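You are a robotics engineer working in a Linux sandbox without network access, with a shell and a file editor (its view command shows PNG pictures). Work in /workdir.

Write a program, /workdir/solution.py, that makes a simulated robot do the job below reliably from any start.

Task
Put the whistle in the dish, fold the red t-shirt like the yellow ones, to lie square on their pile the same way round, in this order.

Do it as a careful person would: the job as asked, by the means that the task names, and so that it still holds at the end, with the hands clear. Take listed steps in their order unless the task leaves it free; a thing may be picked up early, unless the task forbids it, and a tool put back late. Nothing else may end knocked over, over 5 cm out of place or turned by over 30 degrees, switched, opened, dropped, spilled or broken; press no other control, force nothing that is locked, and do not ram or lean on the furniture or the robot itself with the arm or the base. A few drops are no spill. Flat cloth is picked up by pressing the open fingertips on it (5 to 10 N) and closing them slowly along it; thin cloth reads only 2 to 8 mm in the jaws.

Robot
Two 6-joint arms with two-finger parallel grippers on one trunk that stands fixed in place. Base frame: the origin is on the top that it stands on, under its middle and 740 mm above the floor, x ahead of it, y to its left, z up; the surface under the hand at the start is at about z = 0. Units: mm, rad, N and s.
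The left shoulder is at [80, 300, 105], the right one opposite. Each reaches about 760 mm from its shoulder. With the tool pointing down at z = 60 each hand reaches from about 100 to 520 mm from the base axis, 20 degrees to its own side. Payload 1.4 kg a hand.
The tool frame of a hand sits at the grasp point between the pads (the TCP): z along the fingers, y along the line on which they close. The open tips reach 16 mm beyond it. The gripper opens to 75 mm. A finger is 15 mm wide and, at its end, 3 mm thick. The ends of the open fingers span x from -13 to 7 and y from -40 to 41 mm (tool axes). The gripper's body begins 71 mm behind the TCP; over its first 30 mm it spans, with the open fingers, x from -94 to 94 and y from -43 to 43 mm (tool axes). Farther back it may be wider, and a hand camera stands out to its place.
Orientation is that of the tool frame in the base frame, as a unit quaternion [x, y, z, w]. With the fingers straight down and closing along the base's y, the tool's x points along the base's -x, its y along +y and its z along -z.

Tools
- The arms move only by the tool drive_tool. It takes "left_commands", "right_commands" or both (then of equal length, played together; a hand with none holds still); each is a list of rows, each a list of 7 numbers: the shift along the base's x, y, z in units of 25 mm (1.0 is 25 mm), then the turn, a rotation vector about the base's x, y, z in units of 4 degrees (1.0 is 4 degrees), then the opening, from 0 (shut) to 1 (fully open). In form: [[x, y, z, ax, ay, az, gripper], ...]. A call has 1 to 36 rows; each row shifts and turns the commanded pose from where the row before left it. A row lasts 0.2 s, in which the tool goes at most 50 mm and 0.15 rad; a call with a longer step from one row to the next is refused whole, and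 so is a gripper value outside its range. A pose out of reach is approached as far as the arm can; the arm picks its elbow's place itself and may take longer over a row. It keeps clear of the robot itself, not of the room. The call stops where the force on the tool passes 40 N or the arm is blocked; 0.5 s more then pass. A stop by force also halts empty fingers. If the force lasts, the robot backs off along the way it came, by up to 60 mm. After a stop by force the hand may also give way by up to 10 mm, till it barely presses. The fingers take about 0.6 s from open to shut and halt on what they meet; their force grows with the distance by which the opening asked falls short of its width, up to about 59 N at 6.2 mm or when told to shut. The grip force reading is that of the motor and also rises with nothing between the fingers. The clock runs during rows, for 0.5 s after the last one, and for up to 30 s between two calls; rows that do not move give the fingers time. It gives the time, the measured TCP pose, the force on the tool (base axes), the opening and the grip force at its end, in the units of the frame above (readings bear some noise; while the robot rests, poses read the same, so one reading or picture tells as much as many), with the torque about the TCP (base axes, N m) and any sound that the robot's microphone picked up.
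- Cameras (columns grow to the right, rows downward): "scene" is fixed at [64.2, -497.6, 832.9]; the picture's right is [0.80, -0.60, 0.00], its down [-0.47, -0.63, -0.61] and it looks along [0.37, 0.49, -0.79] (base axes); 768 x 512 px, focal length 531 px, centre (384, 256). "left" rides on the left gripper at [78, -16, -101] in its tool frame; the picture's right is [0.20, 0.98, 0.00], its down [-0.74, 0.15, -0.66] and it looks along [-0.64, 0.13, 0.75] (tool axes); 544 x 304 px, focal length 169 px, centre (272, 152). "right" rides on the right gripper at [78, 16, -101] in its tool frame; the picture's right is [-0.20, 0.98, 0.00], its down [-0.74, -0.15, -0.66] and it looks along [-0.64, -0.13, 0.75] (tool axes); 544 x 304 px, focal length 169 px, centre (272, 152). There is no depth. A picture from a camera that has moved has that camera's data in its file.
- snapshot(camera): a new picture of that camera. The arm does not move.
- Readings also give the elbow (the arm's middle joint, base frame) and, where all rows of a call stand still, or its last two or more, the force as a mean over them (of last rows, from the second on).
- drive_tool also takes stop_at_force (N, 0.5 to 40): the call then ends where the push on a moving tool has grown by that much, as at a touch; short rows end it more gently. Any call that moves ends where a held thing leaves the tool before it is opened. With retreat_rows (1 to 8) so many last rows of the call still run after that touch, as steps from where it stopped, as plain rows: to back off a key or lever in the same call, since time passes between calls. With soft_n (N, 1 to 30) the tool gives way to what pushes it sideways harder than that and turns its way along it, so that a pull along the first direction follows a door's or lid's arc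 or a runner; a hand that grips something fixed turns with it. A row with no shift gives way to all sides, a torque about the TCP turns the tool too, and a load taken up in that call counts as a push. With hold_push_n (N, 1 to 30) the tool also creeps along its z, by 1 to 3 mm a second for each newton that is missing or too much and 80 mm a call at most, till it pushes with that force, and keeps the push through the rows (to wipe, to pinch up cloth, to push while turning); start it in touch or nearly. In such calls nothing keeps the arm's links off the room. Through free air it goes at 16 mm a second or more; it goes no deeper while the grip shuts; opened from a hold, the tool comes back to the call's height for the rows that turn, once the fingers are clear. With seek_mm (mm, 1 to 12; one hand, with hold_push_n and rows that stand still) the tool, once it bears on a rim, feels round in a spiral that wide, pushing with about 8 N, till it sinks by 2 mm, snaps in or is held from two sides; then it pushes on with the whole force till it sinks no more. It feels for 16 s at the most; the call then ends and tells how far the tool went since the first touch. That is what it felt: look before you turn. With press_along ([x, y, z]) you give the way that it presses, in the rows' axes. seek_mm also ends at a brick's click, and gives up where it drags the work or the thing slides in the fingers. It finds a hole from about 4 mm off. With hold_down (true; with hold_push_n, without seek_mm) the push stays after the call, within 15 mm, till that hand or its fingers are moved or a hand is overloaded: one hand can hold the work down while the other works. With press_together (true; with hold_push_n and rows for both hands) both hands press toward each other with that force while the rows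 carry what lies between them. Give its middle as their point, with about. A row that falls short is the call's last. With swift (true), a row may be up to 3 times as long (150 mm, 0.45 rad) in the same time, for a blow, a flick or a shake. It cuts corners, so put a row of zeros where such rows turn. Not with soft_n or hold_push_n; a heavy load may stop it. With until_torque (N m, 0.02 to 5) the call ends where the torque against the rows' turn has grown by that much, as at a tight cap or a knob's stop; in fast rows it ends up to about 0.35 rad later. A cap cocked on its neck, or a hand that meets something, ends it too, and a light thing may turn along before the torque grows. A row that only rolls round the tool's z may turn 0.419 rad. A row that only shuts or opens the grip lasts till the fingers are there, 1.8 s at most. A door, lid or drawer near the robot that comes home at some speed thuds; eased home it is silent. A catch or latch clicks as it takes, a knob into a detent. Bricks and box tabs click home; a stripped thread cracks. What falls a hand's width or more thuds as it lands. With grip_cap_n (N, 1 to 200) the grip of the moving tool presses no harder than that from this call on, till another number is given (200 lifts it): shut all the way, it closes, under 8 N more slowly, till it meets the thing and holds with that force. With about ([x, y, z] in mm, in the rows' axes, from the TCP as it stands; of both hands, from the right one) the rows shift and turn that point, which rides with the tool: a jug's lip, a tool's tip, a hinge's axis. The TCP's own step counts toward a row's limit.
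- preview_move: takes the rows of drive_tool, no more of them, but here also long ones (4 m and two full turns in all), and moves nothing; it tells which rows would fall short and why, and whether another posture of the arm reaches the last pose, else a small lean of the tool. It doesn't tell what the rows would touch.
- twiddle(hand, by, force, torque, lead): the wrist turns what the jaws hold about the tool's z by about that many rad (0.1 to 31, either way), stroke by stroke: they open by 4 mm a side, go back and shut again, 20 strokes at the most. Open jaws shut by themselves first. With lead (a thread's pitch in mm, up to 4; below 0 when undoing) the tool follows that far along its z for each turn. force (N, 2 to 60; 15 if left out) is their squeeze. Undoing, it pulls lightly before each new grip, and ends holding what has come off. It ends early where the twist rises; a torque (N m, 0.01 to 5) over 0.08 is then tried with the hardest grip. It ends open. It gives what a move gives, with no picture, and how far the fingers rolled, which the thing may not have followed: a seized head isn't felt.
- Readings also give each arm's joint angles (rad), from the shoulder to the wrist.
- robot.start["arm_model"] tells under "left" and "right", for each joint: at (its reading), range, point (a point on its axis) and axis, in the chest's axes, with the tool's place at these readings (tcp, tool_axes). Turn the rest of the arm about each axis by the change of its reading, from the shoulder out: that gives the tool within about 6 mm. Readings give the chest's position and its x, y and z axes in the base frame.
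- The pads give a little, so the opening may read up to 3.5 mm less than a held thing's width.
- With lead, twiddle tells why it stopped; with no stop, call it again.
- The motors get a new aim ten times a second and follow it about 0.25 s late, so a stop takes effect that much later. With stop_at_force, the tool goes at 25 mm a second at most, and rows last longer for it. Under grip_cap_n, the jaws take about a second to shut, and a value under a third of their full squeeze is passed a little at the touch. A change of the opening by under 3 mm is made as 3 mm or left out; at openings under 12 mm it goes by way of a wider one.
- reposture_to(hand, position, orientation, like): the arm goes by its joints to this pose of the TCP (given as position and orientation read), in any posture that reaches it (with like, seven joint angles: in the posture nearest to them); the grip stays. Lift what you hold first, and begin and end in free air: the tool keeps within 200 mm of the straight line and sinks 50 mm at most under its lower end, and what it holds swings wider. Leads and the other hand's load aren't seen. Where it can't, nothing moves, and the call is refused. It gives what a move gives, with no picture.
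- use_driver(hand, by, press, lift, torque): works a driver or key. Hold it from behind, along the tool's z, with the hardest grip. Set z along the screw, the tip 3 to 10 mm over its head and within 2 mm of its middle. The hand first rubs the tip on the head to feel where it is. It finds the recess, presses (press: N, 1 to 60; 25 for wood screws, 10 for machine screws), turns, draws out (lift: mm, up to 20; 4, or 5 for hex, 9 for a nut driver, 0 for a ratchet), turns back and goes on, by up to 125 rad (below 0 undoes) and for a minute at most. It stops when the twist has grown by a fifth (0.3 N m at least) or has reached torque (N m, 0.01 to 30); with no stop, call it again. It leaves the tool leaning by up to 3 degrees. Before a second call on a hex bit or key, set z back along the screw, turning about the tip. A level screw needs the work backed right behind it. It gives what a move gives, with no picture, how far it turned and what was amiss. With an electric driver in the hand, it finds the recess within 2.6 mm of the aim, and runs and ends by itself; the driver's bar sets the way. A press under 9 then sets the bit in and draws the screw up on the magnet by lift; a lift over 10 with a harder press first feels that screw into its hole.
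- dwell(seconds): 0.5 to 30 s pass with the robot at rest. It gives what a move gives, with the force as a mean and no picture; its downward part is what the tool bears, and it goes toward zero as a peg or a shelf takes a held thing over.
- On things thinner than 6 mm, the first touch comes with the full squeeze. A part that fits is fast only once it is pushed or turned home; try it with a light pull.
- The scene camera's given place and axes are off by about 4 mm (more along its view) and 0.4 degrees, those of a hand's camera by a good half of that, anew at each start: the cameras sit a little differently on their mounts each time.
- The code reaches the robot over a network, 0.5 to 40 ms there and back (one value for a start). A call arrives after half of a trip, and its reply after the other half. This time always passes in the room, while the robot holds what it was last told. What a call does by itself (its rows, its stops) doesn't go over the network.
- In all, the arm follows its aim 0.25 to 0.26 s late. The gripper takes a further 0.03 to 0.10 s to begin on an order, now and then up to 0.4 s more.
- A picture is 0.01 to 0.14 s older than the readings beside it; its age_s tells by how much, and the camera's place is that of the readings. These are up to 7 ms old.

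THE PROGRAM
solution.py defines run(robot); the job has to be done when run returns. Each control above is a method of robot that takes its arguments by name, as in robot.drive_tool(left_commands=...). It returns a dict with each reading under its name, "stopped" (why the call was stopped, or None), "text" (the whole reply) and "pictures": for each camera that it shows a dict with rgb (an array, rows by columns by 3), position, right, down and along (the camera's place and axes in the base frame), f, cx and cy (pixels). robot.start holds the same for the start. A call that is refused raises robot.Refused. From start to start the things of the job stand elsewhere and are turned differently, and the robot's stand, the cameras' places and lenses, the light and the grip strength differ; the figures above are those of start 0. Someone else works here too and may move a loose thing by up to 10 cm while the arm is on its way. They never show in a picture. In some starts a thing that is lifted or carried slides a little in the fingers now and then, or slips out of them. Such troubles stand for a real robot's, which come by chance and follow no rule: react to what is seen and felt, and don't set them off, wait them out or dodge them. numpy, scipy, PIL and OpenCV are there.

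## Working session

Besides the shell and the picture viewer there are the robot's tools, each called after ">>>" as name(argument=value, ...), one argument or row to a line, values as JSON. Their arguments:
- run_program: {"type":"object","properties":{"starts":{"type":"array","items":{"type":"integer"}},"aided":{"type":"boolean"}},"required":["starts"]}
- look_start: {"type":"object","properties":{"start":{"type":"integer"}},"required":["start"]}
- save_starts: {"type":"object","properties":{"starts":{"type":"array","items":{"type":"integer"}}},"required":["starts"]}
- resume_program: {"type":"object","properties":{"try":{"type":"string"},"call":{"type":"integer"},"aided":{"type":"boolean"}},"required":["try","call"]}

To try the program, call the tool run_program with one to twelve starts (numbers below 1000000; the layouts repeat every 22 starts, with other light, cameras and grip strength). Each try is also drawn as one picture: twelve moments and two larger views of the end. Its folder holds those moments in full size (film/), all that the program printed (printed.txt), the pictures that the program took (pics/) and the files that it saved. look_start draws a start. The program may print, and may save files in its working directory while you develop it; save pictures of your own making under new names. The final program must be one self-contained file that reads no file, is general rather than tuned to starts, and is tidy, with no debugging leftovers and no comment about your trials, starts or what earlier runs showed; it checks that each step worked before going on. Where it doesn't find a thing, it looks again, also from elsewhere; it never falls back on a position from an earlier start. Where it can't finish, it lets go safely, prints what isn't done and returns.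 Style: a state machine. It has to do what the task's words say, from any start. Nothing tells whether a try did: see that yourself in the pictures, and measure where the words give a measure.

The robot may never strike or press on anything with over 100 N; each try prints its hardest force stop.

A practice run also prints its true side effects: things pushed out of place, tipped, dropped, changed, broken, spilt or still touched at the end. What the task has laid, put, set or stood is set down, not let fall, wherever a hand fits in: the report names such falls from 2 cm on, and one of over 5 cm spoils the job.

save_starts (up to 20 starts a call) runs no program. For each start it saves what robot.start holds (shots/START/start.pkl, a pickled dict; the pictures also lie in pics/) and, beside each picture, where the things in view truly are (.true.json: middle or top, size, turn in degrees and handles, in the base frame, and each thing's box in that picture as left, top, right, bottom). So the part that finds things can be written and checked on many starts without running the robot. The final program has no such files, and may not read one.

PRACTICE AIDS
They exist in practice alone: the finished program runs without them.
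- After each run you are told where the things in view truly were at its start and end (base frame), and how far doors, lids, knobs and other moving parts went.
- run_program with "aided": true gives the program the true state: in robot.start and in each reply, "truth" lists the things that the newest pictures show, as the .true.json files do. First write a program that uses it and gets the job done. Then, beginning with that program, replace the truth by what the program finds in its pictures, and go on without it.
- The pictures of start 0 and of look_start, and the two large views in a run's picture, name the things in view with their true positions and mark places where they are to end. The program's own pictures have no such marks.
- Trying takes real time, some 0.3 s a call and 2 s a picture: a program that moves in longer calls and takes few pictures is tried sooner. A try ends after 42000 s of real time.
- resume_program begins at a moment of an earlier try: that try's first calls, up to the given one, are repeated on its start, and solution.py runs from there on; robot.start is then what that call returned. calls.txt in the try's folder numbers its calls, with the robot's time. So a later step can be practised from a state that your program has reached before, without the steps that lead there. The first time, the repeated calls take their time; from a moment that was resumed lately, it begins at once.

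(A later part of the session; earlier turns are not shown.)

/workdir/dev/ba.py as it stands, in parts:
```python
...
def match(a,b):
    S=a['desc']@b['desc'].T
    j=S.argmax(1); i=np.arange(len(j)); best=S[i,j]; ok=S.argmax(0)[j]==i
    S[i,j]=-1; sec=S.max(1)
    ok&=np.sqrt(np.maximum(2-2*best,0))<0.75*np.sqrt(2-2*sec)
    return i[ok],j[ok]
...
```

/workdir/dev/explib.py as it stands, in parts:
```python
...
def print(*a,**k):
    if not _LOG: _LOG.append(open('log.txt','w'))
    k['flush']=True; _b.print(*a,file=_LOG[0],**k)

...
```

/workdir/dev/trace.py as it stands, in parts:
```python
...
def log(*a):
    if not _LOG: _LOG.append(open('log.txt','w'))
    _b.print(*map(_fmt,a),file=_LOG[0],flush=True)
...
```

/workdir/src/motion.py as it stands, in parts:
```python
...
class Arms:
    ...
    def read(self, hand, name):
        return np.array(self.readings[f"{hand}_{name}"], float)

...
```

View /workdir/dev/m0.png

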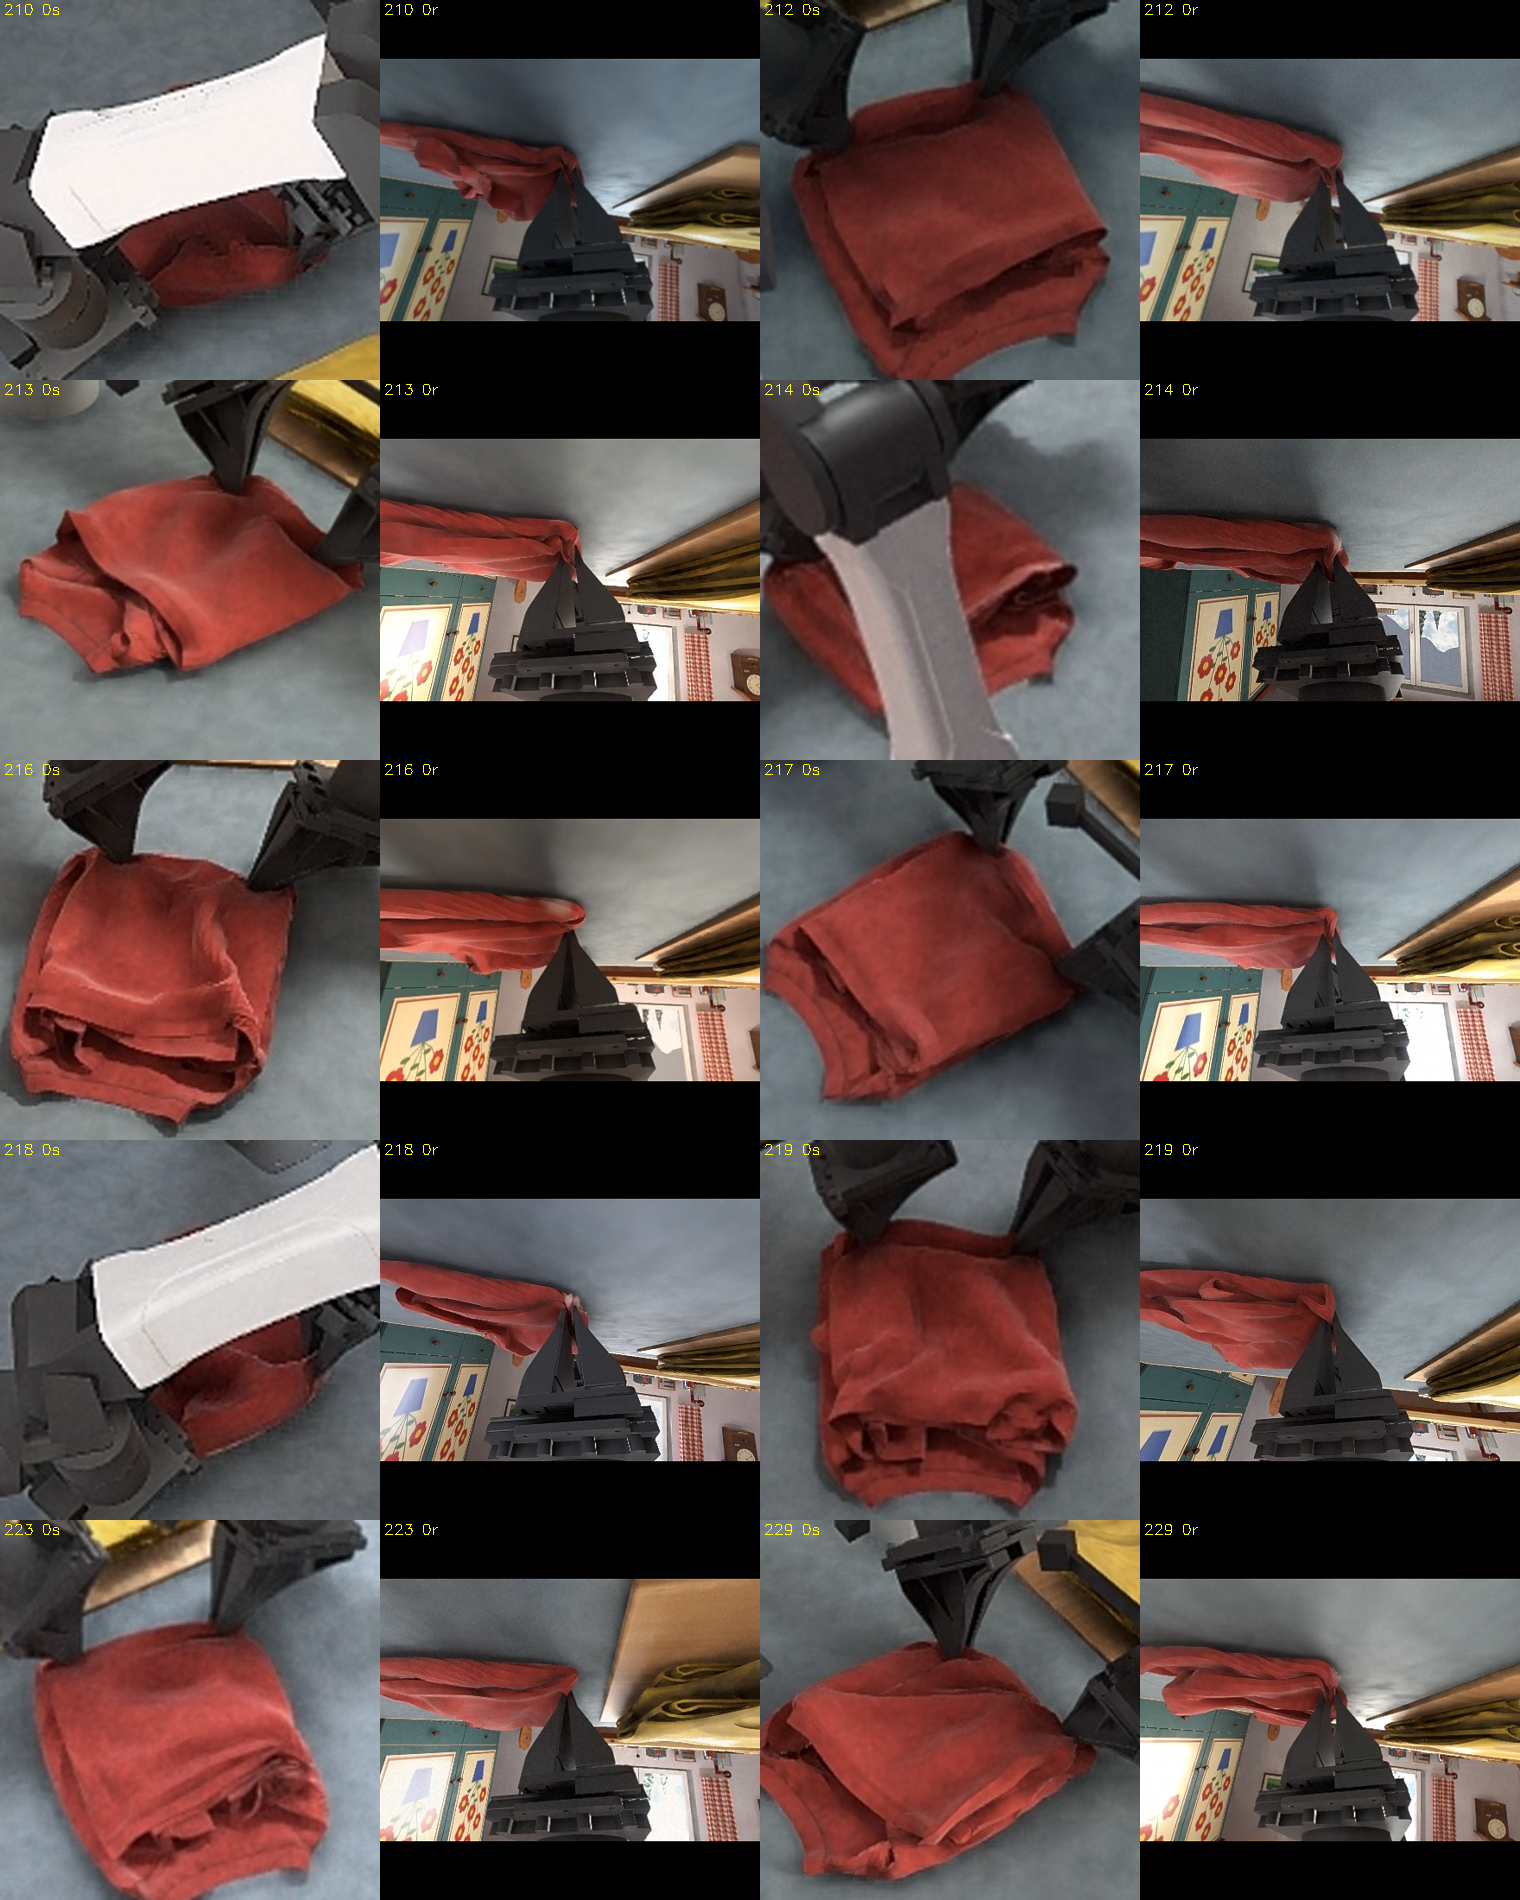

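```bash
cd /workdir && cat src/motion.py src/shirt.py
```

```text
# Joint angles from which the hand cameras overlook the table: the first pair suits the shirt, the second the pile and the dish.
LOOKOUTS = ({"left": vec(0.19, 0.05, 0.91, 1.38, 0.93, -1.7), "right": vec(-1.25, -0.16, 1.25, 1.38, -0.39, 1.66)},
            {"left": vec(0.45, 0.08, 1.05, 1.32, 0.63, -1.65), "right": vec(-0.13, -0.16, 1.49, 1.32, -0.68, 1.43)},
            {"left": vec(-0.3, -0.2, 1.1, 1.38, 0.5, -1.5), "right": vec(-1.6, -0.3, 1.3, 1.38, -0.2, 1.6)},
            {"left": vec(-0.04, -0.18, 1.1, 1.33, -0.15, 1.65), "right": vec(-0.26, -0.23, 1.18, 1.31, 0.09, 1.72)})
LEFT_CAMERA = vec(78, -16, -101)


class Arms:
    """Plays paths of tool poses on both arms and keeps the newest readings."""

    LINE, QUICK = (48.0, 0.14), (100.0, 0.3)

    def __init__(self, robot):
        self.robot = robot
        self.readings = robot.start
        self.plan = Planner(robot.start["arm_model"])
        self.kin = self.plan.kin
        self.grip = {h: min(self.width(h) / OPEN_MM, 1.0) for h in HANDS}
        self.aim = {h: self.pose(h) for h in HANDS}

    def read(self, hand, name):
        return np.array(self.readings[f"{hand}_{name}"], float)

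    def width(self, hand):
        return float(self.read(hand, "gripper_width"))

    def pose(self, hand):
        axes = Rotation.from_quat(self.read(hand, "orientation")).as_matrix()
        return Pose(self.read(hand, "position"), axes, self.grip[hand])

    def joints(self, hand):
        return self.kin[hand].from_readings(self.read(hand, "joint angles"))

    def path(self, goals, start=None, pace=LINE, by_joints=False):
        """Rows of poses that take the hands to their goals together."""
        start = start or self.aim

        def poses(hand, count):
            a, b, kin = start[hand], goals[hand], self.kin[hand]
            shares = np.arange(count + 1) / count
            if by_joints:
                qa, qb = kin.inverse(*a[:2])[0], kin.inverse(*b[:2])[0]
                return [Pose(*kin.forward(qa + (qb - qa) * s), b.grip) for s in shares]
            swing = turn_between(a.axes, b.axes)
            return [Pose(a.position + (b.position - a.position) * s, turn(swing * s) @ a.axes, b.grip)
                    for s in shares]

        count = 1
        while True:
            tracks = {h: poses(h, count) for h in goals}
            excess = max(max(norm(b.position - a.position) / pace[0],
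                             norm(turn_between(a.axes, b.axes)) / pace[1])
                         for track in tracks.values() for a, b in zip(track, track[1:]))
            if excess <= 1:
                return [{h: tracks[h][k] for h in goals} for k in range(1, count + 1)]
            count = max(count + 1, int(count * excess))

    def through(self, stops, start=None, **how):
        """One path through several sets of goals."""
        rows = []
        for goals in stops:
            rows += self.path(goals, rows[-1] if rows else start, **how)
        return rows

    def commands(self, rows, start):
        result = {}
        for hand in rows[0]:
            track = [start[hand]] + [row[hand] for row in rows]
            result[f"{hand}_commands"] = [
                [*map(float, (b.position - a.position) / 25),
                 *map(float, np.degrees(turn_between(a.axes, b.axes)) / 4), float(b.grip)]
                for a, b in zip(track, track[1:])]
        return result

    def settle(self, hands, sunk=0.0):
        """Take the measured poses as the ones aimed at, or as lying so far over them."""
        self.aim.update(self.shifted(hands, -sunk * UP))

    def play(self, rows, slack=45.0, **options):
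        for first in range(0, len(rows), 36):
            part = rows[first:first + 36]
            commands = self.commands(part, self.aim)
            steps = np.abs(np.concatenate(list(commands.values())))
            long = norm(steps[:, :3]).max() > 1.98 or norm(steps[:, 3:6]).max() > 2.1
            self.readings = self.robot.drive_tool(**commands, **options, **({"swift": True} if long else {}))
            self.aim.update(part[-1])
            self.grip.update({h: p.grip for h, p in part[-1].items()})
            short = any(norm(self.pose(h).position - p.position) > slack for h, p in part[-1].items())
            if self.readings["stopped"] or short:
                self.settle(part[-1])
                raise Stuck(self.readings["stopped"] or "a hand fell short of its goal")

    def move(self, *stops, **how):
        self.play(self.through(stops, **how))

    def arrive(self, goals):
        """Make up for what the soft joints have left the hands short of their goals."""
        for _ in range(2):
            misses = {h: goal.tip - self.pose(h).tip for h, goal in goals.items()}
            if max(map(norm, misses.values())) > 4:
                self.play(self.path({h: self.aim[h]._replace(position=self.aim[h].position + np.clip(0.9 * miss, -14, 14))
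                                     for h, miss in misses.items()}, pace=(8, 0.14)), slack=80)

    def shifted(self, hands, shift, grip=None):
        poses = {h: self.pose(h) for h in hands}
        return {h: Pose(p.position + shift, p.axes, p.grip if grip is None else grip) for h, p in poses.items()}

    def parked(self, hand):
        return Pose(*self.kin[hand].forward(LOOKOUTS[0][hand]), self.grip[hand])

    def travel(self, *stops):
        """Through free air by the joints: both arms together or, where that is safer, one after the other."""
        alone = {h: [{h: stop[h]} for stop in stops] for h in stops[0]}
        routes, costed = [[stops]], []
        for h in alone if len(alone) == 2 else ():
            routes += [[alone[h], alone[other(h)]], [[{h: self.parked(h)}], alone[other(h)], alone[h]]]
        for route in routes:
            legs, rows = [], [self.aim]
            for leg in route:
                legs.append(self.through(leg, rows[-1], pace=self.QUICK, by_joints=True))
                rows += [{**rows[-1], **row} for row in legs[-1]]
            costed.append((self.plan.risk(rows) + 0.4 * len(route), legs))
        for leg in min(costed, key=lambda entry: entry[0])[1]:
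            self.play(leg)
        self.settle(alone)

    def hover(self, poses, height, descent=90):
        """Bring the hands to so far over these poses, from above."""
        self.travel(*self.plan.track(poses, [{h: p._replace(position=p.position + z * UP) for h, p in poses.items()}
                                             for z in sorted({height, height + descent})])[::-1])

    def take(self, grasps):
        """Set the fingertips down and close them along the table."""
        down, press = {h: g.pose for h, g in grasps.items()}, dict(hold_push_n=6, press_along=[0, 0, -1], grip_cap_n=200)
        rows = self.path({h: p._replace(position=p.position + 22 * UP) for h, p in down.items()}, pace=(25, 0.14))
        self.play(rows + self.path(down, rows[-1], pace=(8.1, 0.14)), slack=50)
        rows = [{h: Pose(down[h].position + shut * (g.follow + g.pose.axes[:, 0]), down[h].axes, g.pose.grip * (1 - shut))
                 for h, g in grasps.items()} for shut in [0] * 7 + [0.25, 0.5, 0.75, 1, 1]]
        try:
            self.play(rows, slack=70, **press)
        except Stuck:
            if "left the tool" not in str(self.readings["stopped"]):
                raise
            self.play([self.shifted(grasps, 0, 0.0)] * 4, **press)
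        self.settle(grasps, 12.0)
        self.check_hold(grasps)

    def check_hold(self, hands):
        if min(self.width(h) for h in hands) < 0.75:
            raise Stuck("a hand is empty")

    def release(self, hands, grip=0.3, brushes=()):
        """Open a little, draw the fingers out along their length or brush the cloth's edge flat with them, and rise."""
        start = {h: self.aim[h]._replace(grip=grip) for h in hands}
        rows = [{h: p._replace(position=p.position - 0.6 * k * p.axes[:, 2]) for h, p in start.items()} for k in (1, 2, 3, 4)]
        away = {h: 38 * brushes[h] + 9 * UP if h in brushes else -30 * p.axes[:, 2] for h, p in start.items()}
        stops = self.plan.track(start, [{h: p._replace(position=p.position + away[h] + up * UP + self.outward(h, p) * share)
                                         for h, p in start.items()} for up, share in ((0, 0.4), (55, 1))])
        self.play(rows + self.through(stops, rows[-1], pace=(30, 0.2), by_joints=True), slack=80)
        self.settle(hands)

    def outward(self, hand, pose):
        """The shift that takes a hand out of the cramped ring round its arm's base."""
        reach = (pose.position - self.kin[hand].base) * vec(1, 1, 0)
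        return unit(reach) * max(160 - norm(reach), 0)


class Cloth:
    """The red shirt as it lies on the table."""

    def __init__(self, view):
        parts = blobs(TABLE.closed(TABLE.opened(view.red, 3), 5))
        if not parts or parts[0].sum() * TABLE.cell ** 2 < 8000:
            raise Stuck("the red shirt is not in sight")
        near = TABLE.grown(parts[0], 30)
        red = np.any([part for part in parts if (part & near).any()], axis=0)
        white = (view.whiteness > 0.2) & TABLE.closed(red, 75)
        self.mask = ndimage.binary_fill_holes(TABLE.closed(red | white, 5))
        self.print = TABLE.opened(self.mask & ~red & (view.light > np.median(view.light[red]) + 0.45), 3)
        self.points = TABLE.points[self.mask]
        self.centre = self.points.mean(axis=0)
        self.area = len(self.points) * TABLE.cell ** 2
        self.face_up = self.print.sum() * TABLE.cell ** 2 > 250
        self.depth = cv2.GaussianBlur(TABLE.depth(self.mask), (0, 0), 1.5)
        slope = -np.stack(np.gradient(self.depth), axis=-1)
        self.normals = slope / (norm(slope)[..., None] + 1e-6)
        rim = TABLE.grown(self.mask, 8) & ~self.mask
        self.hidden = (rim & ~view.seen).sum() / rim.sum()

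    def extreme(self, outward, near=None, radius=50):
        """The cloth's farthest point in a direction, or the farthest one near a given point."""
        points = self.points
        if near is not None:
            distances = norm(points - near)
            points = points[distances < max(radius, distances.min() + 15)]
        reach = points @ outward
        return points[reach > reach.max() - 3].mean(axis=0)

    def nearest_edge(self, point):
        rim = TABLE.points[np.abs(self.depth) < TABLE.cell]
        return rim[norm(rim - point).argmin()]

    def inward(self, point):
        return unit(self.points[norm(self.points - point) < 60].mean(axis=0) - point)

    def inside_corner(self, end, side, from_end, from_side):
        """The point so far inside the cloth from the edges that face these two directions."""
        reach = self.points @ end
        across = (self.points @ side)[np.abs(reach - reach.max() + 45) < 10].max() - from_side
        return self.rim(across * side, end) - from_end * end

    def rim(self, point, way):
        """Where a line through the point leaves the cloth for good."""
        aside = norm(np.cross(self.points - point, way))
        return point + way * ((self.points[aside < aside.min() + 6] - point) @ way).max()

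    def collar(self, box):
        """The point midway between the collar's tips, at the rear end of the folded shirt's rectangle."""
        tips = [self.extreme(-heading(box.yaw), box.centre + turn(box.yaw * UP) @ vec(-box.half[0], side, 0), 40)
                for side in (-56, 56)]
        middle = box.local(sum(tips) / 2)
        return box.centre + turn(box.yaw * UP) @ vec(middle[0], np.clip(middle[1], -10, 10), 0)

    def ends(self):
        """The two points that lie farthest apart, the left one first."""
        ways = heading(np.radians(np.arange(0, 180, 5)))
        way = ways[np.ptp(self.points @ ways.T, axis=0).argmax()]
        return self.extreme(way), self.extreme(-way)

    def box(self, yaw):
        """The rectangle that the cloth's straight edges follow, with its yaw nearest to the given one."""
        def edges(k):
            local = self.points @ turn(yaw * UP)
            places = np.percentile(local[:, 1 - k], range(10, 91, 8), method="nearest")
            lanes = [local[np.abs(local[:, 1 - k] - at) < 4, k] for at in places]
            return places, np.array([(lane.min() - 0.5, lane.max() + 0.5) for lane in lanes])

        yaw += wrap(TABLE.rectangle(TABLE.opened(self.mask, 25)).yaw - yaw, np.pi / 2)
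        places, sides = edges(1)
        yaw += np.clip(np.polyfit(places, sides.mean(axis=1), 1)[0], -0.2, 0.2)
        low, high = np.transpose([np.median(edges(k)[1], axis=0) for k in (0, 1)])
        return Block(turn(yaw * UP) @ at_height(low + high, 0) / 2, yaw, (high - low) / 2, 0.0)

    def excess(self, box):
        """How far the cloth sticks out of a rectangle, along it and across it."""
        return np.abs(box.local(self.points)[:, :2]).max(axis=0) - box.half

    def cover(self, box):
        """The share of a rectangle that the cloth covers."""
        return self.mask[box.holds(TABLE.points)].mean()

    def flaw(self, pile):
        """The worst flaw of the shirt as it lies folded on the pile, as a share of what is allowed."""
        if not self.face_up:
            return np.inf
        box = self.box(pile.yaw)
        on_pile, size = pile.local(self.points)[:, :2], np.ptp(box.local(self.points)[:, :2], axis=0)
        edges = np.array([on_pile.max(axis=0), -on_pile.min(axis=0)])
        printed = box.local(TABLE.points[self.print]).mean(axis=0)
        return max(np.abs(edges - FOLDED_HALF).max() / 23, np.abs(size - 2 * FOLDED_HALF).max() / 23,
                   (FOLDED_HALF - box.half).max() / 12.5, (self.excess(box) / (15, 13)).max(), abs(box.yaw - pile.yaw) / 0.14,
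                   (1 - self.area / size.prod()) / 0.17, abs(printed[0] - 42) / 30, abs(printed[1]) / 24)


def trace(corners, step):
    """Evenly spaced points round a counter-clockwise polygon, and the outward normals there."""
    points, normals = [], []
    for a, b in zip(corners, np.roll(corners, -1, axis=0)):
        count = max(round(norm(b - a) / step), 1)
        points += [a + (b - a) * (k + 0.5) / count for k in range(count)]
        normals += [np.cross(unit(b - a), UP)] * count
    return np.array(points), np.array(normals)


class Shape:
    """The outline of the shirt when it has been laid out in a certain way (x ahead, y to the left).

    The edge nearer than x = loose is the one that the hands let go of, and may lie anyhow."""

    def __init__(self, name, corners, loose, give):
        self.name, self.loose, self.give = name, loose, give
        self.corners = np.array(corners, float) @ np.eye(2, 3)
        outline, normals = trace(self.corners, 12)
        firm = outline[:, 0] > loose
        self.outline, self.normals = outline[firm], normals[firm]
        self.middle = outline.mean(axis=0)
        self.knots = self.middle + np.array([(x, y, 0) for x in range(-180, 181, 120) for y in range(-240, 241, 120)])

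    def basis(self, points):
        """The ways in which the shape can be bent, stretched and shifted."""
        bumps = np.exp(-(norm(points[..., None, :] - self.knots) / 130) ** 2)
        return np.concatenate([self.give * bumps, 0.006 * self.give * (points - self.middle)[..., :2],
                               30 + 0 * points[..., :1]], axis=-1)


SLANT = ((0, 0), (185, 150), (200, 120), (285, 130), (275, 275), (245, 350), (180, 425), (110, 455), (0, 490))
BY_SLEEVES = Shape("by sleeves", ((-15, -235), (15, -240), (75, -205), (85, -158), (335, -150), (335, 150), (85, 158),
                                  (75, 205), (15, 240), (-15, 235)), 0, 8)
HEM_RIGHT = Shape("hem right", SLANT, 5, 14)
HEM_LEFT = Shape("hem left", [(x, -y) for x, y in SLANT[::-1]], 5, 14)
SIDEWAYS = Shape("sideways", ((-115, -395), (-56, -427), (0, -412), (56, -427), (128, -388), (248, -310), (198, -232),
                              (155, -245), (150, 0), (-115, 0)), -70, 8)
SHAPES = (BY_SLEEVES, HEM_RIGHT, HEM_LEFT, SIDEWAYS)


class Fit:
    """A shape, placed and bent so as to follow the cloth's outline."""

    def __init__(self, cloth, shape):
        self.cloth, self.shape = cloth, shape
        _, self.middle, angle = max((self.placing(a) for a in np.radians(np.arange(-30, 31, 5))), key=lambda p: p[0])
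        self.rotation = turn(angle * UP)
        basis = shape.basis(shape.outline)
        self.bend = np.zeros((basis.shape[1], 2))
        for spread in (30, 30, 22, 22, 16, 16, 12, 12):
            depth, normals, agree = self.compare()
            weights = agree / (1 + (depth / np.where(depth > 0, 2 * spread, spread)) ** 2) ** 2 / 8 ** 2
            rows = (basis[:, :, None] * normals[:, None, :]).reshape(len(basis), -1)
            wanted = depth + rows @ self.bend.ravel()
            self.bend = np.linalg.solve((rows.T * weights) @ rows + np.eye(rows.shape[1]),
                                        (rows.T * weights) @ wanted).reshape(-1, 2)
        depth, _, agree = self.compare()
        self.matched = agree * np.exp(-(depth / 9) ** 2)
        region = self.region(self.place(trace(shape.corners, 10)[0]))
        near = ((TABLE.points - self.middle) @ self.rotation + shape.middle)[..., 0] < shape.loose + 20
        self.odd = ((region != cloth.mask) * np.where(near, 0.3, 1)).sum() / region.sum()
        self.score = self.matched.mean() - 2 * self.odd - 0.005 * (self.bend ** 2).sum()

    def placing(self, angle):
        """Where the stiff shape fits best at this angle: how well, the place of its middle, the angle."""
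        cloth, shape, cell, half = self.cloth, self.shape, 4 * TABLE.cell, 32
        edge = np.exp(-(cloth.depth / 22) ** 2)[..., None] * cloth.normals
        image = cv2.blur(np.float32(np.dstack([edge, cloth.mask])), (4, 4))[::4, ::4]
        rotation = turn(angle * UP)

        def cells(points):
            return np.int32(((points - shape.middle) @ rotation.T)[:, :2] / cell + half + 0.5)

        layers = np.zeros((3, 2 * half + 1, 2 * half + 1), np.float32)
        layers[(slice(2), *cells(shape.outline).T)] = (shape.normals @ rotation.T)[:, :2].T
        cv2.fillPoly(layers[2], [cells(shape.corners)[:, ::-1]], 0.2)
        image = np.pad(image, ((half, half), (half, half), (0, 0)))
        _, score, _, at = cv2.minMaxLoc(cv2.matchTemplate(image, np.dstack(layers), cv2.TM_CCORR))
        return score, TABLE.low + cell * vec(at[1], at[0], 0), angle

    def place(self, points):
        """Where points of the shape lie on the table."""
        return (self.middle + (points - self.shape.middle) @ self.rotation.T
                + self.shape.basis(points) @ self.bend @ np.eye(2, 3))

    def region(self, points):
        cells = np.int32((points - TABLE.low)[:, 1::-1] / TABLE.cell + 0.5)
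        return cv2.fillPoly(np.zeros(self.cloth.mask.shape, np.uint8), [cells], 1) > 0

    def compare(self):
        """For the shape's outline: how deep in the cloth, the cloth's normal, and how well they agree."""
        points = self.place(self.shape.outline)
        normals = np.stack([TABLE.sample(self.cloth.normals[..., k], points, 1) for k in (0, 1)], axis=-1)
        cosine = (normals * (self.shape.normals @ self.rotation.T)[:, :2]).sum(axis=-1)
        return TABLE.sample(self.cloth.depth, points, 1), normals, np.clip((cosine - 0.6) / 0.25, 0, 1)
```

```bash
cd /workdir && cat > dev/stk.py <<'E'
"""stk.py RUN[,RUN]: jaw widths in the stack and the outcome"""
import sys,glob,re
for d in [d for r in sys.argv[1].split(',') for d in sorted(glob.glob(f'/workdir/runs/{r}_start*'))]:
    txt=open(d+'/log.txt').read(); parts=txt.split('STATE stack')
    for i,part in enumerate(parts[1:]):
        body=part.split('STATE')[0]
        if '\nstack ' not in body: continue
        pre,post=body.split('\nstack ')
        rows=[l for l in pre.split('\n') if re.match(r'\[\d+\] w',l)][-2:]+[l for l in post.split('\n') if re.match(r'\[\d+\] w',l)][:2]
        f=lambda l:' '.join(f'{h}z{z} F{F} w{w}' for h,z,F,w in re.findall(r'\| (.) \[.*?, .*?, (.*?)\] F\[.*?, .*?, (.*?)\] w([\d.]+)',l))
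        w=lambda l:'/'.join(re.findall(r'\] w([\d.]+) g',l))
        print(d[-12:],i,f(rows[0]),'|',f(rows[1]),'|',w(rows[-1]),re.findall(r'squared (<.*?>)',parts[i])[-1:],re.findall(r'ON PILE (<.*?>) <.*?> ?(\S*)',part)[:1])
E
python3 dev/stk.py 053,054,055,056; cat src/plan.py
```

```text
053_start157 0 lz35 F0 w55.9 rz31 F5 w55.6 | lz26 F5 w6.8 rz20 F5 w5.9 | 3.0/3.0 ['<254,-120 83d 221x185>'] []
053_start158 0 lz30 F1 w56.3 rz27 F1 w55.8 | lz27 F6 w8.3 rz26 F8 w6.6 | 7.7/5.3 ['<227,-65 83d 222x193>'] []
053_start160 0 lz30 F1 w56.2 rz32 F0 w56.2 | lz20 F5 w2.6 rz27 F8 w5.9 | 2.2/5.5 ['<230,-79 86d 228x208>'] [('<278,255 -14d 212x247>', '[[18.62,7.32],[-43,66],[26,-17.39],[-50,42]]')]
053_start162 0 lz44 F7 w56.1 rz27 F2 w56.5 | lz28 F4 w5.0 rz25 F6 w6.1 | 3.1/5.5 ['<243,-64 82d 221x205>'] [('<277,200 -15d 220x220>', '[[-3.58,21],[-4.40,32],[6.04,-0.61],[-14.03,9.87]]')]
053_start163 0 lz37 F0 w56.2 rz31 F1 w55.6 | lz30 F4 w6.3 rz26 F8 w5.5 | 5.8/5.0 ['<248,-143 84d 212x208>'] []
053_start164 0 lz24 F5 w56.4 rz33 F1 w56.1 | lz25 F5 w6.3 rz28 F7 w6.6 | 5.7/6.0 ['<199,-158 90d 211x208>'] [('<284,98 27d 222x217>', '[[-56,27],[35,-52],[-42,66],[22,-12.89]]')]
053_start169 0 lz32 F1 w56.4 rz35 F3 w56.1 | lz30 F8 w8.1 rz25 F6 w5.3 | 7.4/4.6 ['<252,-76 82d 226x209>'] [('<271,185 -24d 215x249>', '[[4.80,-1.42],[-25,53],[38,-0.32],[-58,54]]')]
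053_start171 0 lz32 F0 w56.0 rz32 F2 w55.7 | lz26 F7 w6.2 rz30 F6 w5.0 | 5.4/3.8 ['<228,-66 88d 227x206>'] [('<291,212 -11d 219x210>', '[[-9.19,10.40],[0.25,17.47],[7.03,4.78],[-15.97,11.84]]')]
053_start174 0 lz27 F2 w55.8 rz34 F1 w55.6 | lz22 F6 w7.2 rz29 F8 w8.8 | 6.8/5.0 ['<216,-71 80d 216x188>'] []
054_start177 0 lz30 F2 w55.9 rz30 F2 w55.9 | lz26 F5 w8.0 rz26 F8 w8.4 | 6.8/4.9 ['<237,-79 85d 214x199>'] [('<283,234 2d 219x218>', '[[-13.94,34],[3.33,4.87],[-26,23],[15.10,-5.73]]')]
054_start181 0 lz30 F1 w55.8 rz34 F0 w56.3 | lz26 F5 w5.8 rz21 F5 w2.4 | 4.5/2.2 ['<244,-64 84d 219x192>'] [('<302,248 12d 211x220>', '[[-36,33],[14.08,-11.30],[-32,38],[9.59,-5.40]]')]
054_start183 0 lz27 F2 w56.5 rz28 F0 w56.3 | lz25 F7 w8.8 rz22 F8 w6.3 | 3.6/5.7 ['<247,-71 84d 228x206>'] [('<301,210 8d 221x241>', '[[-17.65,41],[7.47,1.06],[-36,48],[26,8.39]]')]
054_start185 0 lz38 F0 w56.0 rz30 F6 w55.4 | lz33 F4 w7.6 rz28 F7 w7.0 | 7.0/6.4 ['<222,-148 83d 199x216>'] [('<274,101 4d 195x263>', '[[-31,37],[-4.51,2.02],[-51,69],[15.54,34]]')]
054_start189 0 lz29 F0 w56.4 rz28 F1 w56.4 | lz28 F6 w6.8 rz24 F7 w6.8 | 6.5/6.5 ['<253,-80 87d 216x202>'] [('<275,172 21d 202x220>', '[[-83,24],[47,-39],[-21,59],[-15.50,-2.80]]')]
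054_start190 0 lz28 F1 w55.8 rz30 F0 w55.8 | lz25 F7 w6.8 rz24 F8 w6.8 | 5.1/6.5 ['<227,-79 88d 230x204>'] [('<308,206 0d 226x214>', '[[0.38,26],[-3.50,3.59],[-25,21],[22,-1.64]]')]
054_start192 0 lz25 F2 w56.4 rz29 F1 w56.1 | lz25 F6 w7.4 rz28 F8 w5.0 | 6.8/3.7 ['<232,-72 85d 216x178>'] [('<307,248 9d 219x207>', '[[-14.77,29],[3.03,-7.37],[-31,23],[19.24,-12.58]]')]
054_start194 0 lz31 F2 w55.9 rz31 F1 w55.6 | lz26 F5 w5.7 rz25 F8 w6.5 | 5.4/5.7 ['<244,-74 90d 208x193>'] [('<307,260 8d 214x207>', '[[-14.52,26],[-1.82,-4.99],[-32,21],[15.29,-9.51]]')]
054_start197 0 lz31 F0 w56.0 rz32 F0 w56.0 | lz25 F4 w7.9 rz26 F7 w8.3 | 7.3/7.3 ['<244,-76 85d 209x195>'] [('<298,266 0d 221x188>', '[[6.50,-4.75],[-13.50,-4.75],[-13.50,5.25],[6.50,5.25]]')]
055_start198 0 lz36 F6 w55.9 rz34 F2 w56.1 | lz35 F6 w5.3 rz27 F8 w6.2 | 3.5/5.8 ['<267,-58 92d 227x190>'] [('<295,251 -10d 220x209>', '[[17,8],[-26,28],[-7,-7],[-2,12]]')]
055_start199 0 lz31 F1 w55.7 rz30 F2 w55.9 | lz23 F5 w7.4 rz28 F9 w7.6 | 6.9/7.1 ['<253,-108 92d 221x202>'] [('<315,177 -15d 222x191>', '[[50,-54],[-58,-28],[-35,30],[28,56]]')]
055_start200 0 lz36 F1 w56.5 rz28 F2 w55.9 | lz29 F4 w8.8 rz27 F7 w6.3 | 8.0/6.1 ['<247,-103 92d 212x190>'] [('<318,275 -11d 226x182>', '[[28,9],[-30,22],[-19,-29],[17,-15]]')]
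055_start202 0 lz37 F0 w56.3 rz27 F1 w56.0 | lz30 F6 w8.0 rz22 F7 w5.2 | 7.7/4.9 ['<257,-84 81d 222x186>'] [('<326,201 -4d 208x188>', '[[25,-6],[-45,8],[-32,-9],[12,5]]')]
055_start203 0 lz34 F0 w56.2 rz32 F-1 w55.9 | lz27 F5 w7.8 rz22 F7 w6.7 | 6.7/5.2 ['<277,-72 88d 212x188>'] [('<314,261 -3d 216x208>', '[[18,4],[-30,14],[-21,6],[8,16]]')]
055_start204 0 lz30 F0 w55.8 rz29 F3 w55.8 | lz24 F7 w7.0 rz26 F7 w5.3 | 6.6/2.6 ['<252,-73 87d 208x173>'] [('<307,245 1d 214x201>', '[[1,6],[-15,3],[-18,11],[4,7]]')]
055_start208 0 lz38 F1 w56.0 rz32 F1 w55.7 | lz27 F5 w6.4 rz26 F6 w6.4 | 5.8/5.4 ['<268,-156 93d 217x184>'] [('<295,113 10d 228x196>', '[[0,1],[-0,-2],[-3,10],[3,7]]')]
055_start209 0 lz33 F1 w55.7 rz29 F1 w55.7 | lz22 F4 w6.7 rz27 F8 w6.7 | 6.1/6.1 ['<252,-70 86d 211x186>'] [('<325,200 10d 223x190>', '[[16,-8],[-21,-4],[-17,5],[12,10]]')]
056_start210 0 lz33 F2 w56.3 rz33 F9 w55.3 | lz25 F5 w6.6 rz30 F6 w6.6 | 5.9/6.3 ['<284,-78 95d 226x170>'] [('<299,212 4d 215x177>', '0.90')]
056_start212 0 lz39 F0 w55.8 rz30 F8 w56.0 | lz26 F4 w6.8 rz28 F4 w7.5 | 5.0/7.0 ['<286,-80 85d 230x194>'] [('<318,206 -7d 221x212>', '1.44')]
056_start213 0 lz37 F0 w55.8 rz29 F0 w56.4 | lz26 F5 w7.2 rz24 F7 w6.9 | 6.3/6.3 ['<273,-85 82d 234x196>'] [('<276,197 -11d 242x187>', '1.56')]
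056_start214 0 lz37 F2 w55.8 rz29 F2 w55.8 | lz25 F6 w5.9 rz27 F6 w8.6 | 5.6/7.9 ['<263,-65 77d 222x196>'] [('<335,257 3d 231x197>', '1.40')]
056_start214 1 lz29 F1 w55.8 rz29 F8 w55.8 | lz23 F4 w6.6 rz28 F7 w7.3 | 6.3/6.6 ['<268,-77 88d 217x184>'] [('<331,263 1d 219x183>', '1.01')]
056_start215 1 lz54 F0 w55.7 rz55 F-1 w56.3 | lz28 F3 w5.5 rz30 F3 w5.8 | 3.2/2.9 ['<242,-72 82d 230x204>'] [('<294,196 -2d 224x209>', '1.59')]
056_start215 2 lz31 F1 w55.7 rz26 F2 w55.7 | lz26 F5 w7.8 rz25 F7 w5.8 | 6.4/4.6 ['<267,-85 77d 229x181>'] [('<301,198 -11d 235x182>', '0.85')]
056_start216 0 lz32 F1 w55.9 rz30 F2 w56.6 | lz24 F3 w1.9 rz25 F7 w1.9 | 1.9/1.9 ['<267,-68 85d 233x188>'] [('<285,271 -1d 227x244>', '2.82')]
056_start217 0 lz38 F1 w55.7 rz26 F2 w55.7 | lz24 F5 w7.7 rz24 F8 w6.2 | 7.0/4.8 ['<267,-79 85d 224x176>'] [('<313,224 -1d 231x189>', '0.94')]
056_start218 0 lz41 F1 w56.4 rz31 F5 w56.0 | lz22 F4 w6.8 rz29 F6 w6.6 | 6.2/6.0 ['<287,-77 89d 213x181>'] [('<328,259 10d 228x181>', '2.06')]
056_start218 1 lz53 F0 w56.0 rz43 F-2 w56.2 | lz30 F5 w6.0 rz32 F7 w8.4 | 5.2/7.6 ['<222,-62 85d 213x178>'] [('<335,259 4d 236x180>', '1.06')]
056_start219 0 lz28 F1 w56.0 rz26 F2 w56.3 | lz22 F4 w6.2 rz25 F8 w5.9 | 5.0/4.6 ['<259,-72 91d 225x178>'] [('<305,285 0d 231x191>', '1.16')]
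056_start223 0 lz32 F1 w55.7 rz38 F7 w55.7 | lz30 F4 w7.0 rz22 F3 w1.9 | 6.2/1.9 ['<262,-132 84d 226x180>'] [('<248,103 1d 234x211>', '1.73')]
056_start229 0 lz36 F1 w56.2 rz31 F7 w55.9 | lz33 F6 w1.7 rz30 F8 w7.2 | 1.5/6.5 ['<228,-179 90d 214x196>'] [('<234,104 -0d 224x229>', '2.27')]


class Stuck(Exception):
    """A step could not be planned or did not work."""


class Pose(namedtuple("Pose", "position axes grip")):
    @classmethod
    def from_tip(cls, tip, axes, grip):
        return cls(tip - TIP_MM * axes[..., 2], axes, grip)

    @property
    def tip(self):
        return self.position + TIP_MM * self.axes[..., 2]


Shortlist = namedtuple("Shortlist", "index costs joints balls")
Grasp = namedtuple("Grasp", "pose follow azimuth bearing")


def flip_roll(run_bearing, direction):
    """How far a hand has to roll to follow an edge that it has taken when that is turned over in this direction."""
    return 2 * wrap(bearing(direction) - run_bearing)


class Block(namedtuple("Block", "centre yaw half top")):
    """An upright box on the table; half holds half of its length, which runs along yaw, and of its width."""

    def local(self, points):
        return (points - self.centre) @ turn(self.yaw * UP)

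    def holds(self, points, margin=0.0):
        return (np.abs(self.local(points)[..., :2]) < self.half + margin).all(axis=-1)

    def corners(self):
        return self.centre + np.array([(1, 1, 0), (-1, 1, 0), (-1, -1, 0), (1, -1, 0)]) * vec(*self.half, 0) @ turn(-self.yaw * UP)


class Spot(namedtuple("Spot", "point bearing play run tilts lean", defaults=(0 * X,))):
    """Where to take cloth. One fingertip runs along the table to the point, in the direction of the
    bearing (give or take play), while the other one stands on the cloth. The tool takes one of the tilts,
    the first if it can, so that the running finger stays down however thick the cloth is. Across the run,
    the fingers should point along lean, by as many radians as it is long."""

    @classmethod
    def pinch(cls, point, bearing=0.0, play=np.pi):
        return cls(point, bearing, play, 17.0, (0.0,))

    @classmethod
    def edge(cls, point, bearing, play=0.5, tilt=0.0):
        return cls(point, bearing, play, 39.0, (tilt, tilt / 2, 0.0) if tilt else (0.0,))


class Planner:
    """Picks tool orientations that are in reach and keep the arms clear of the room and of each other."""

    RADII = Kinematics.RADII
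    TILTS = np.concatenate([np.zeros((1, 3))] + [
        np.radians(size) * heading(np.linspace(0, 2 * np.pi, min(3 + size // 2, 24), endpoint=False))
        for size in range(7, 100, 7)])
    TURNS = (turn(TILTS)[:, None] @ turn(np.outer((0, -0.4, 0.4), UP))).reshape(-1, 3, 3)
    TURN_COSTS = (norm(TILTS)[:, None] ** 2 + vec(0, 0.12, 0.12)).ravel()
    LEAST_RADIUS = ((120, 200, 280, 480), (92, 117, 141, 200))
    TRUNK = [Block(vec(0, 0, 0), 0.0, vec(25, 25), 900.0), Block(vec(0, 0, 0), 0.0, vec(45, 45), 130.0)]

    def __init__(self, model):
        self.kin = {h: Kinematics(h, model[h]) for h in HANDS}
        self.body = self.TRUNK + [Block(kin.base, 0.0, vec(38, 102), 68.0) for kin in self.kin.values()]
        self.blocks = []
        self.errors = dict.fromkeys(HANDS, 0)

    def balls(self, hand, joints):
        return self.kin[hand].balls(joints) + self.errors[hand]

    def clearance(self, balls):
        """Least distance of an arm, fingers aside, from the table, the blocks and its own base."""
        centres, radii = balls[..., 6:-2, :], self.RADII[6:-2]
        distances = [centres[..., 2]]
        for block in self.body + self.blocks:
            distances.append(norm(np.maximum(np.abs(block.local(centres)) - vec(*block.half, block.top), 0)))
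        return np.minimum((np.min(distances, axis=0) - radii).min(axis=-1),
                          gap(balls[..., 13:, :], self.RADII[13:], balls[..., :6, :], self.RADII[:6]))

    def crowding(self, balls, other_balls):
        """A cost for the two arms coming close."""
        distance = gap(balls[..., 2:, :], self.RADII[2:], other_balls[..., 2:, :], self.RADII[2:])
        return np.maximum(35 - distance, 0) / 11

    def risk(self, rows):
        """The worst cost for closeness along rows of poses of both hands; over 3 means a touch."""
        balls = [self.balls(h, kin.inverse(*(np.array([row[h][k] for row in rows]) for k in (0, 1)))[0])
                 for h, kin in self.kin.items()]
        return max(self.crowding(*balls).max(), *((12 - self.clearance(b).min()) / 8 for b in balls), 0)

    def shortlist(self, hand, positions, axes, costs, count=180):
        """The cheapest of the candidate poses that suit one arm alone."""
        kin = self.kin[hand]
        joints, margin = kin.inverse(positions, axes)
        index = np.flatnonzero(margin > 0.05)
        if len(index) == 0:
            raise Stuck("a place is out of reach")
        index = index[np.argsort(costs[index])][:3 * count]
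        balls = self.balls(hand, joints[index])
        costs = costs[index] + np.maximum(18 - self.clearance(balls), 0) / 10
        order = np.argsort(costs)[:count]
        return Shortlist(index[order], costs[order], joints[index[order]], balls[order])

    def pair(self, lists):
        """The cheapest entry of each hand's shortlist such that the arms stay apart, and the cost."""
        if len(lists) == 1:
            return {h: found.index[0] for h, found in lists.items()}, min(f.costs[0] for f in lists.values())
        left, right = lists["left"], lists["right"]
        best = (np.inf, 0, 0)
        for i, cost in enumerate(left.costs):
            if cost + right.costs[0] >= best[0]:
                break
            costs = cost + right.costs + self.crowding(right.balls, left.balls[i])
            best = min(best, (costs.min(), i, costs.argmin()))
        return {"left": left.index[best[1]], "right": right.index[best[2]]}, best[0]

    def grasps(self, spots, goals, swing=0.0, over=None):
        """How each hand takes its spot, and the cost. On the hands' way to their goals the cloth is to
        swing round the vertical by so much and, if over gives a direction, to be turned over."""
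        lists, found = {}, {}
        for hand, spot in spots.items():
            kin = self.kin[hand]
            tilt, lean, off, flip = (a.ravel() for a in np.meshgrid(
                spot.tilts, np.radians(np.arange(-32, 49, 8)), np.linspace(-1, 1, 7) * min(spot.play, 1.35),
                (-np.pi / 2, np.pi / 2)))
            own = kin.azimuth(spot.point)
            ahead, azimuth = heading(spot.bearing + off), own + wrap(spot.bearing + off + flip - own)
            last = azimuth + swing + (0 if over is None else flip_roll(spot.bearing + off, over))
            axes = turn(np.cross(ahead, UP) * tilt[:, None]) @ tool_frame(azimuth, lean)
            grip = max(0.45, (spot.run + 2) / OPEN_MM)
            to_lead = axes[:, :, 1] * np.sign(flip)[:, None] * (grip * OPEN_MM / 2 + 1)
            positions = spot.point + 4 * UP - spot.run * ahead - TIP_MM * axes[:, :, 2] - to_lead
            costs = (1.8 * (spot.tilts[0] - tilt) + 2 * (lean - heading(azimuth) @ spot.lean) ** 2
                     + 0.2 * np.abs(off) / spot.play + 0.05 * (azimuth - own) ** 2
                     + np.clip(np.abs(last - kin.azimuth(goals[hand])) - 1.7, 0, 1.5)
                     + 2.0 * (over is not None) * (np.abs(azimuth - own) > 2.05)
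                     + 9.0 * (kin.inverse(positions, axes)[1] < 0.05) + (kin.inverse(positions + 45 * UP, axes)[1] < 0.03))
            follow = (spot.run * ahead + to_lead) * vec(1, 1, 0)
            lists[hand] = self.shortlist(hand, positions + follow, axes, costs)
            found[hand] = (positions, axes, grip, follow, azimuth, spot.bearing + off)
        picks, cost = self.pair(lists)
        result = {}
        for hand, k in picks.items():
            positions, axes, grip, *rest = found[hand]
            result[hand] = Grasp(Pose(positions[k], axes[k], grip), *(values[k] for values in rest))
        return result, cost

    def corrected(self, hand, grasp, shift, twist):
        """A grasp shifted, and turned by as much of a rotation vector as the arm can reach."""
        position = grasp.pose.position + shift
        for share in (1, 0.7, 0.4, 0):
            axes = turn(share * twist) @ grasp.pose.axes
            if all(self.kin[hand].inverse(position + step, axes)[1] > 0 for step in (20 * UP, grasp.follow)):
                break
        return grasp._replace(pose=Pose(position, axes, grasp.pose.grip))

    def astride(self, hand, point, yaw, now, like=None):
        """Tool axes that close across the yaw at a point, the same way round as now if that will do:
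        as upright as can be, or leaning like the given ones."""
        flip, lean, tilt = (a.ravel() for a in np.meshgrid((0, np.pi), np.radians(np.arange(-40, 41, 4)),
                                                           np.radians(np.arange(-28, 29, 4))))
        axes = turn(heading(yaw) * tilt[:, None]) @ tool_frame(yaw + flip, lean)
        costs = norm((axes[:, 2] - (-UP if like is None else like[2])) * vec(1, 3, 0))
        costs += 2.0 * (self.kin[hand].inverse(point + 40 * UP, axes)[1] < 0.05) + 0.15 * (axes[:, :, 1] @ now[:, 1] < 0)
        return axes[self.shortlist(hand, point, axes, costs).index[0]]

    def within_reach(self, hand, tip, room=0):
        """A place for the fingertips, shifted along x as far as the arm needs."""
        x, y, z = tip - self.kin[hand].base
        near, far = (np.interp(z, *self.LEAST_RADIUS) + room) ** 2 - y * y, 710 ** 2 - y * y - (z - 105) ** 2
        return tip + X * (np.clip(x, np.sqrt(max(near, 0)), np.sqrt(max(far, 100 ** 2))) - x)

    def easy(self, hand, position, azimuth, tip=0):
        """Fingers down and tipped by a rotation vector, leaning outward the more the higher they are."""
        own = self.kin[hand].azimuth(position)
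        lean = np.interp(position[2], (140, 470), (0, 1.25)) * heading(own - np.pi / 2)
        room = norm((position - self.kin[hand].base)[:2]) - np.interp(position[2], *self.LEAST_RADIUS)
        roll = np.interp(room, (0, 30), (0.95, 1.9))
        return turn(lean + tip) @ tool_frame(own + np.clip(azimuth - own, -roll, roll))

    def track(self, start, stops, hinges=None):
        """Poses with the fingertips at the stops and near their axes, with small steps of the joints between.
        For each stop, hinges may give a direction in the tool and the one in the room that it should keep to."""
        def turned(pose, turns):
            return Pose.from_tip(pose.tip, turns @ pose.axes, pose.grip)

        def costs(hand, k):
            if hinges is None:
                return self.TURN_COSTS
            own, wanted = hinges[k][hand]
            return 0.4 * self.TURN_COSTS + 4 * norm(self.TURNS @ stops[k][hand].axes @ own - wanted) ** 2

        chosen, tracks = {}, {}
        lists = {h: [self.shortlist(h, *turned(stop[h], self.TURNS)[:2], costs(h, k)) for k, stop in enumerate(stops)]
                 for h in start}
        for hand in list(start) * len(start):
            joints, totals, links = self.kin[hand].inverse(*start[hand][:2])[0][None], np.zeros(1), []
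            balls, others = [self.balls(hand, joints)] + [found.balls for found in lists[hand]], tracks.get(other(hand))
            for k, found in enumerate(lists[hand]):
                strides = ((found.joints[:, None] - joints) ** 2).sum(axis=-1)
                steps = totals + 1.5 * strides + 4 * np.minimum(strides, 1) ** 2
                links.append(steps.argmin(axis=1))
                totals, joints = steps.min(axis=1) + found.costs, found.joints
                if others:
                    totals += np.maximum(self.crowding(found.balls, others[k + 1]),
                                         self.crowding((found.balls + balls[k][links[k]]) / 2, (others[k + 1] + others[k]) / 2))
            picks = [totals.argmin()]
            for link in links[::-1]:
                picks.insert(0, link[picks[0]])
            chosen[hand], tracks[hand] = picks[1:], [b[pick] for b, pick in zip(balls, picks)]
        return [{h: turned(stop[h], self.TURNS[lists[h][k].index[chosen[h][k]]]) for h in start} for k, stop in enumerate(stops)]
```

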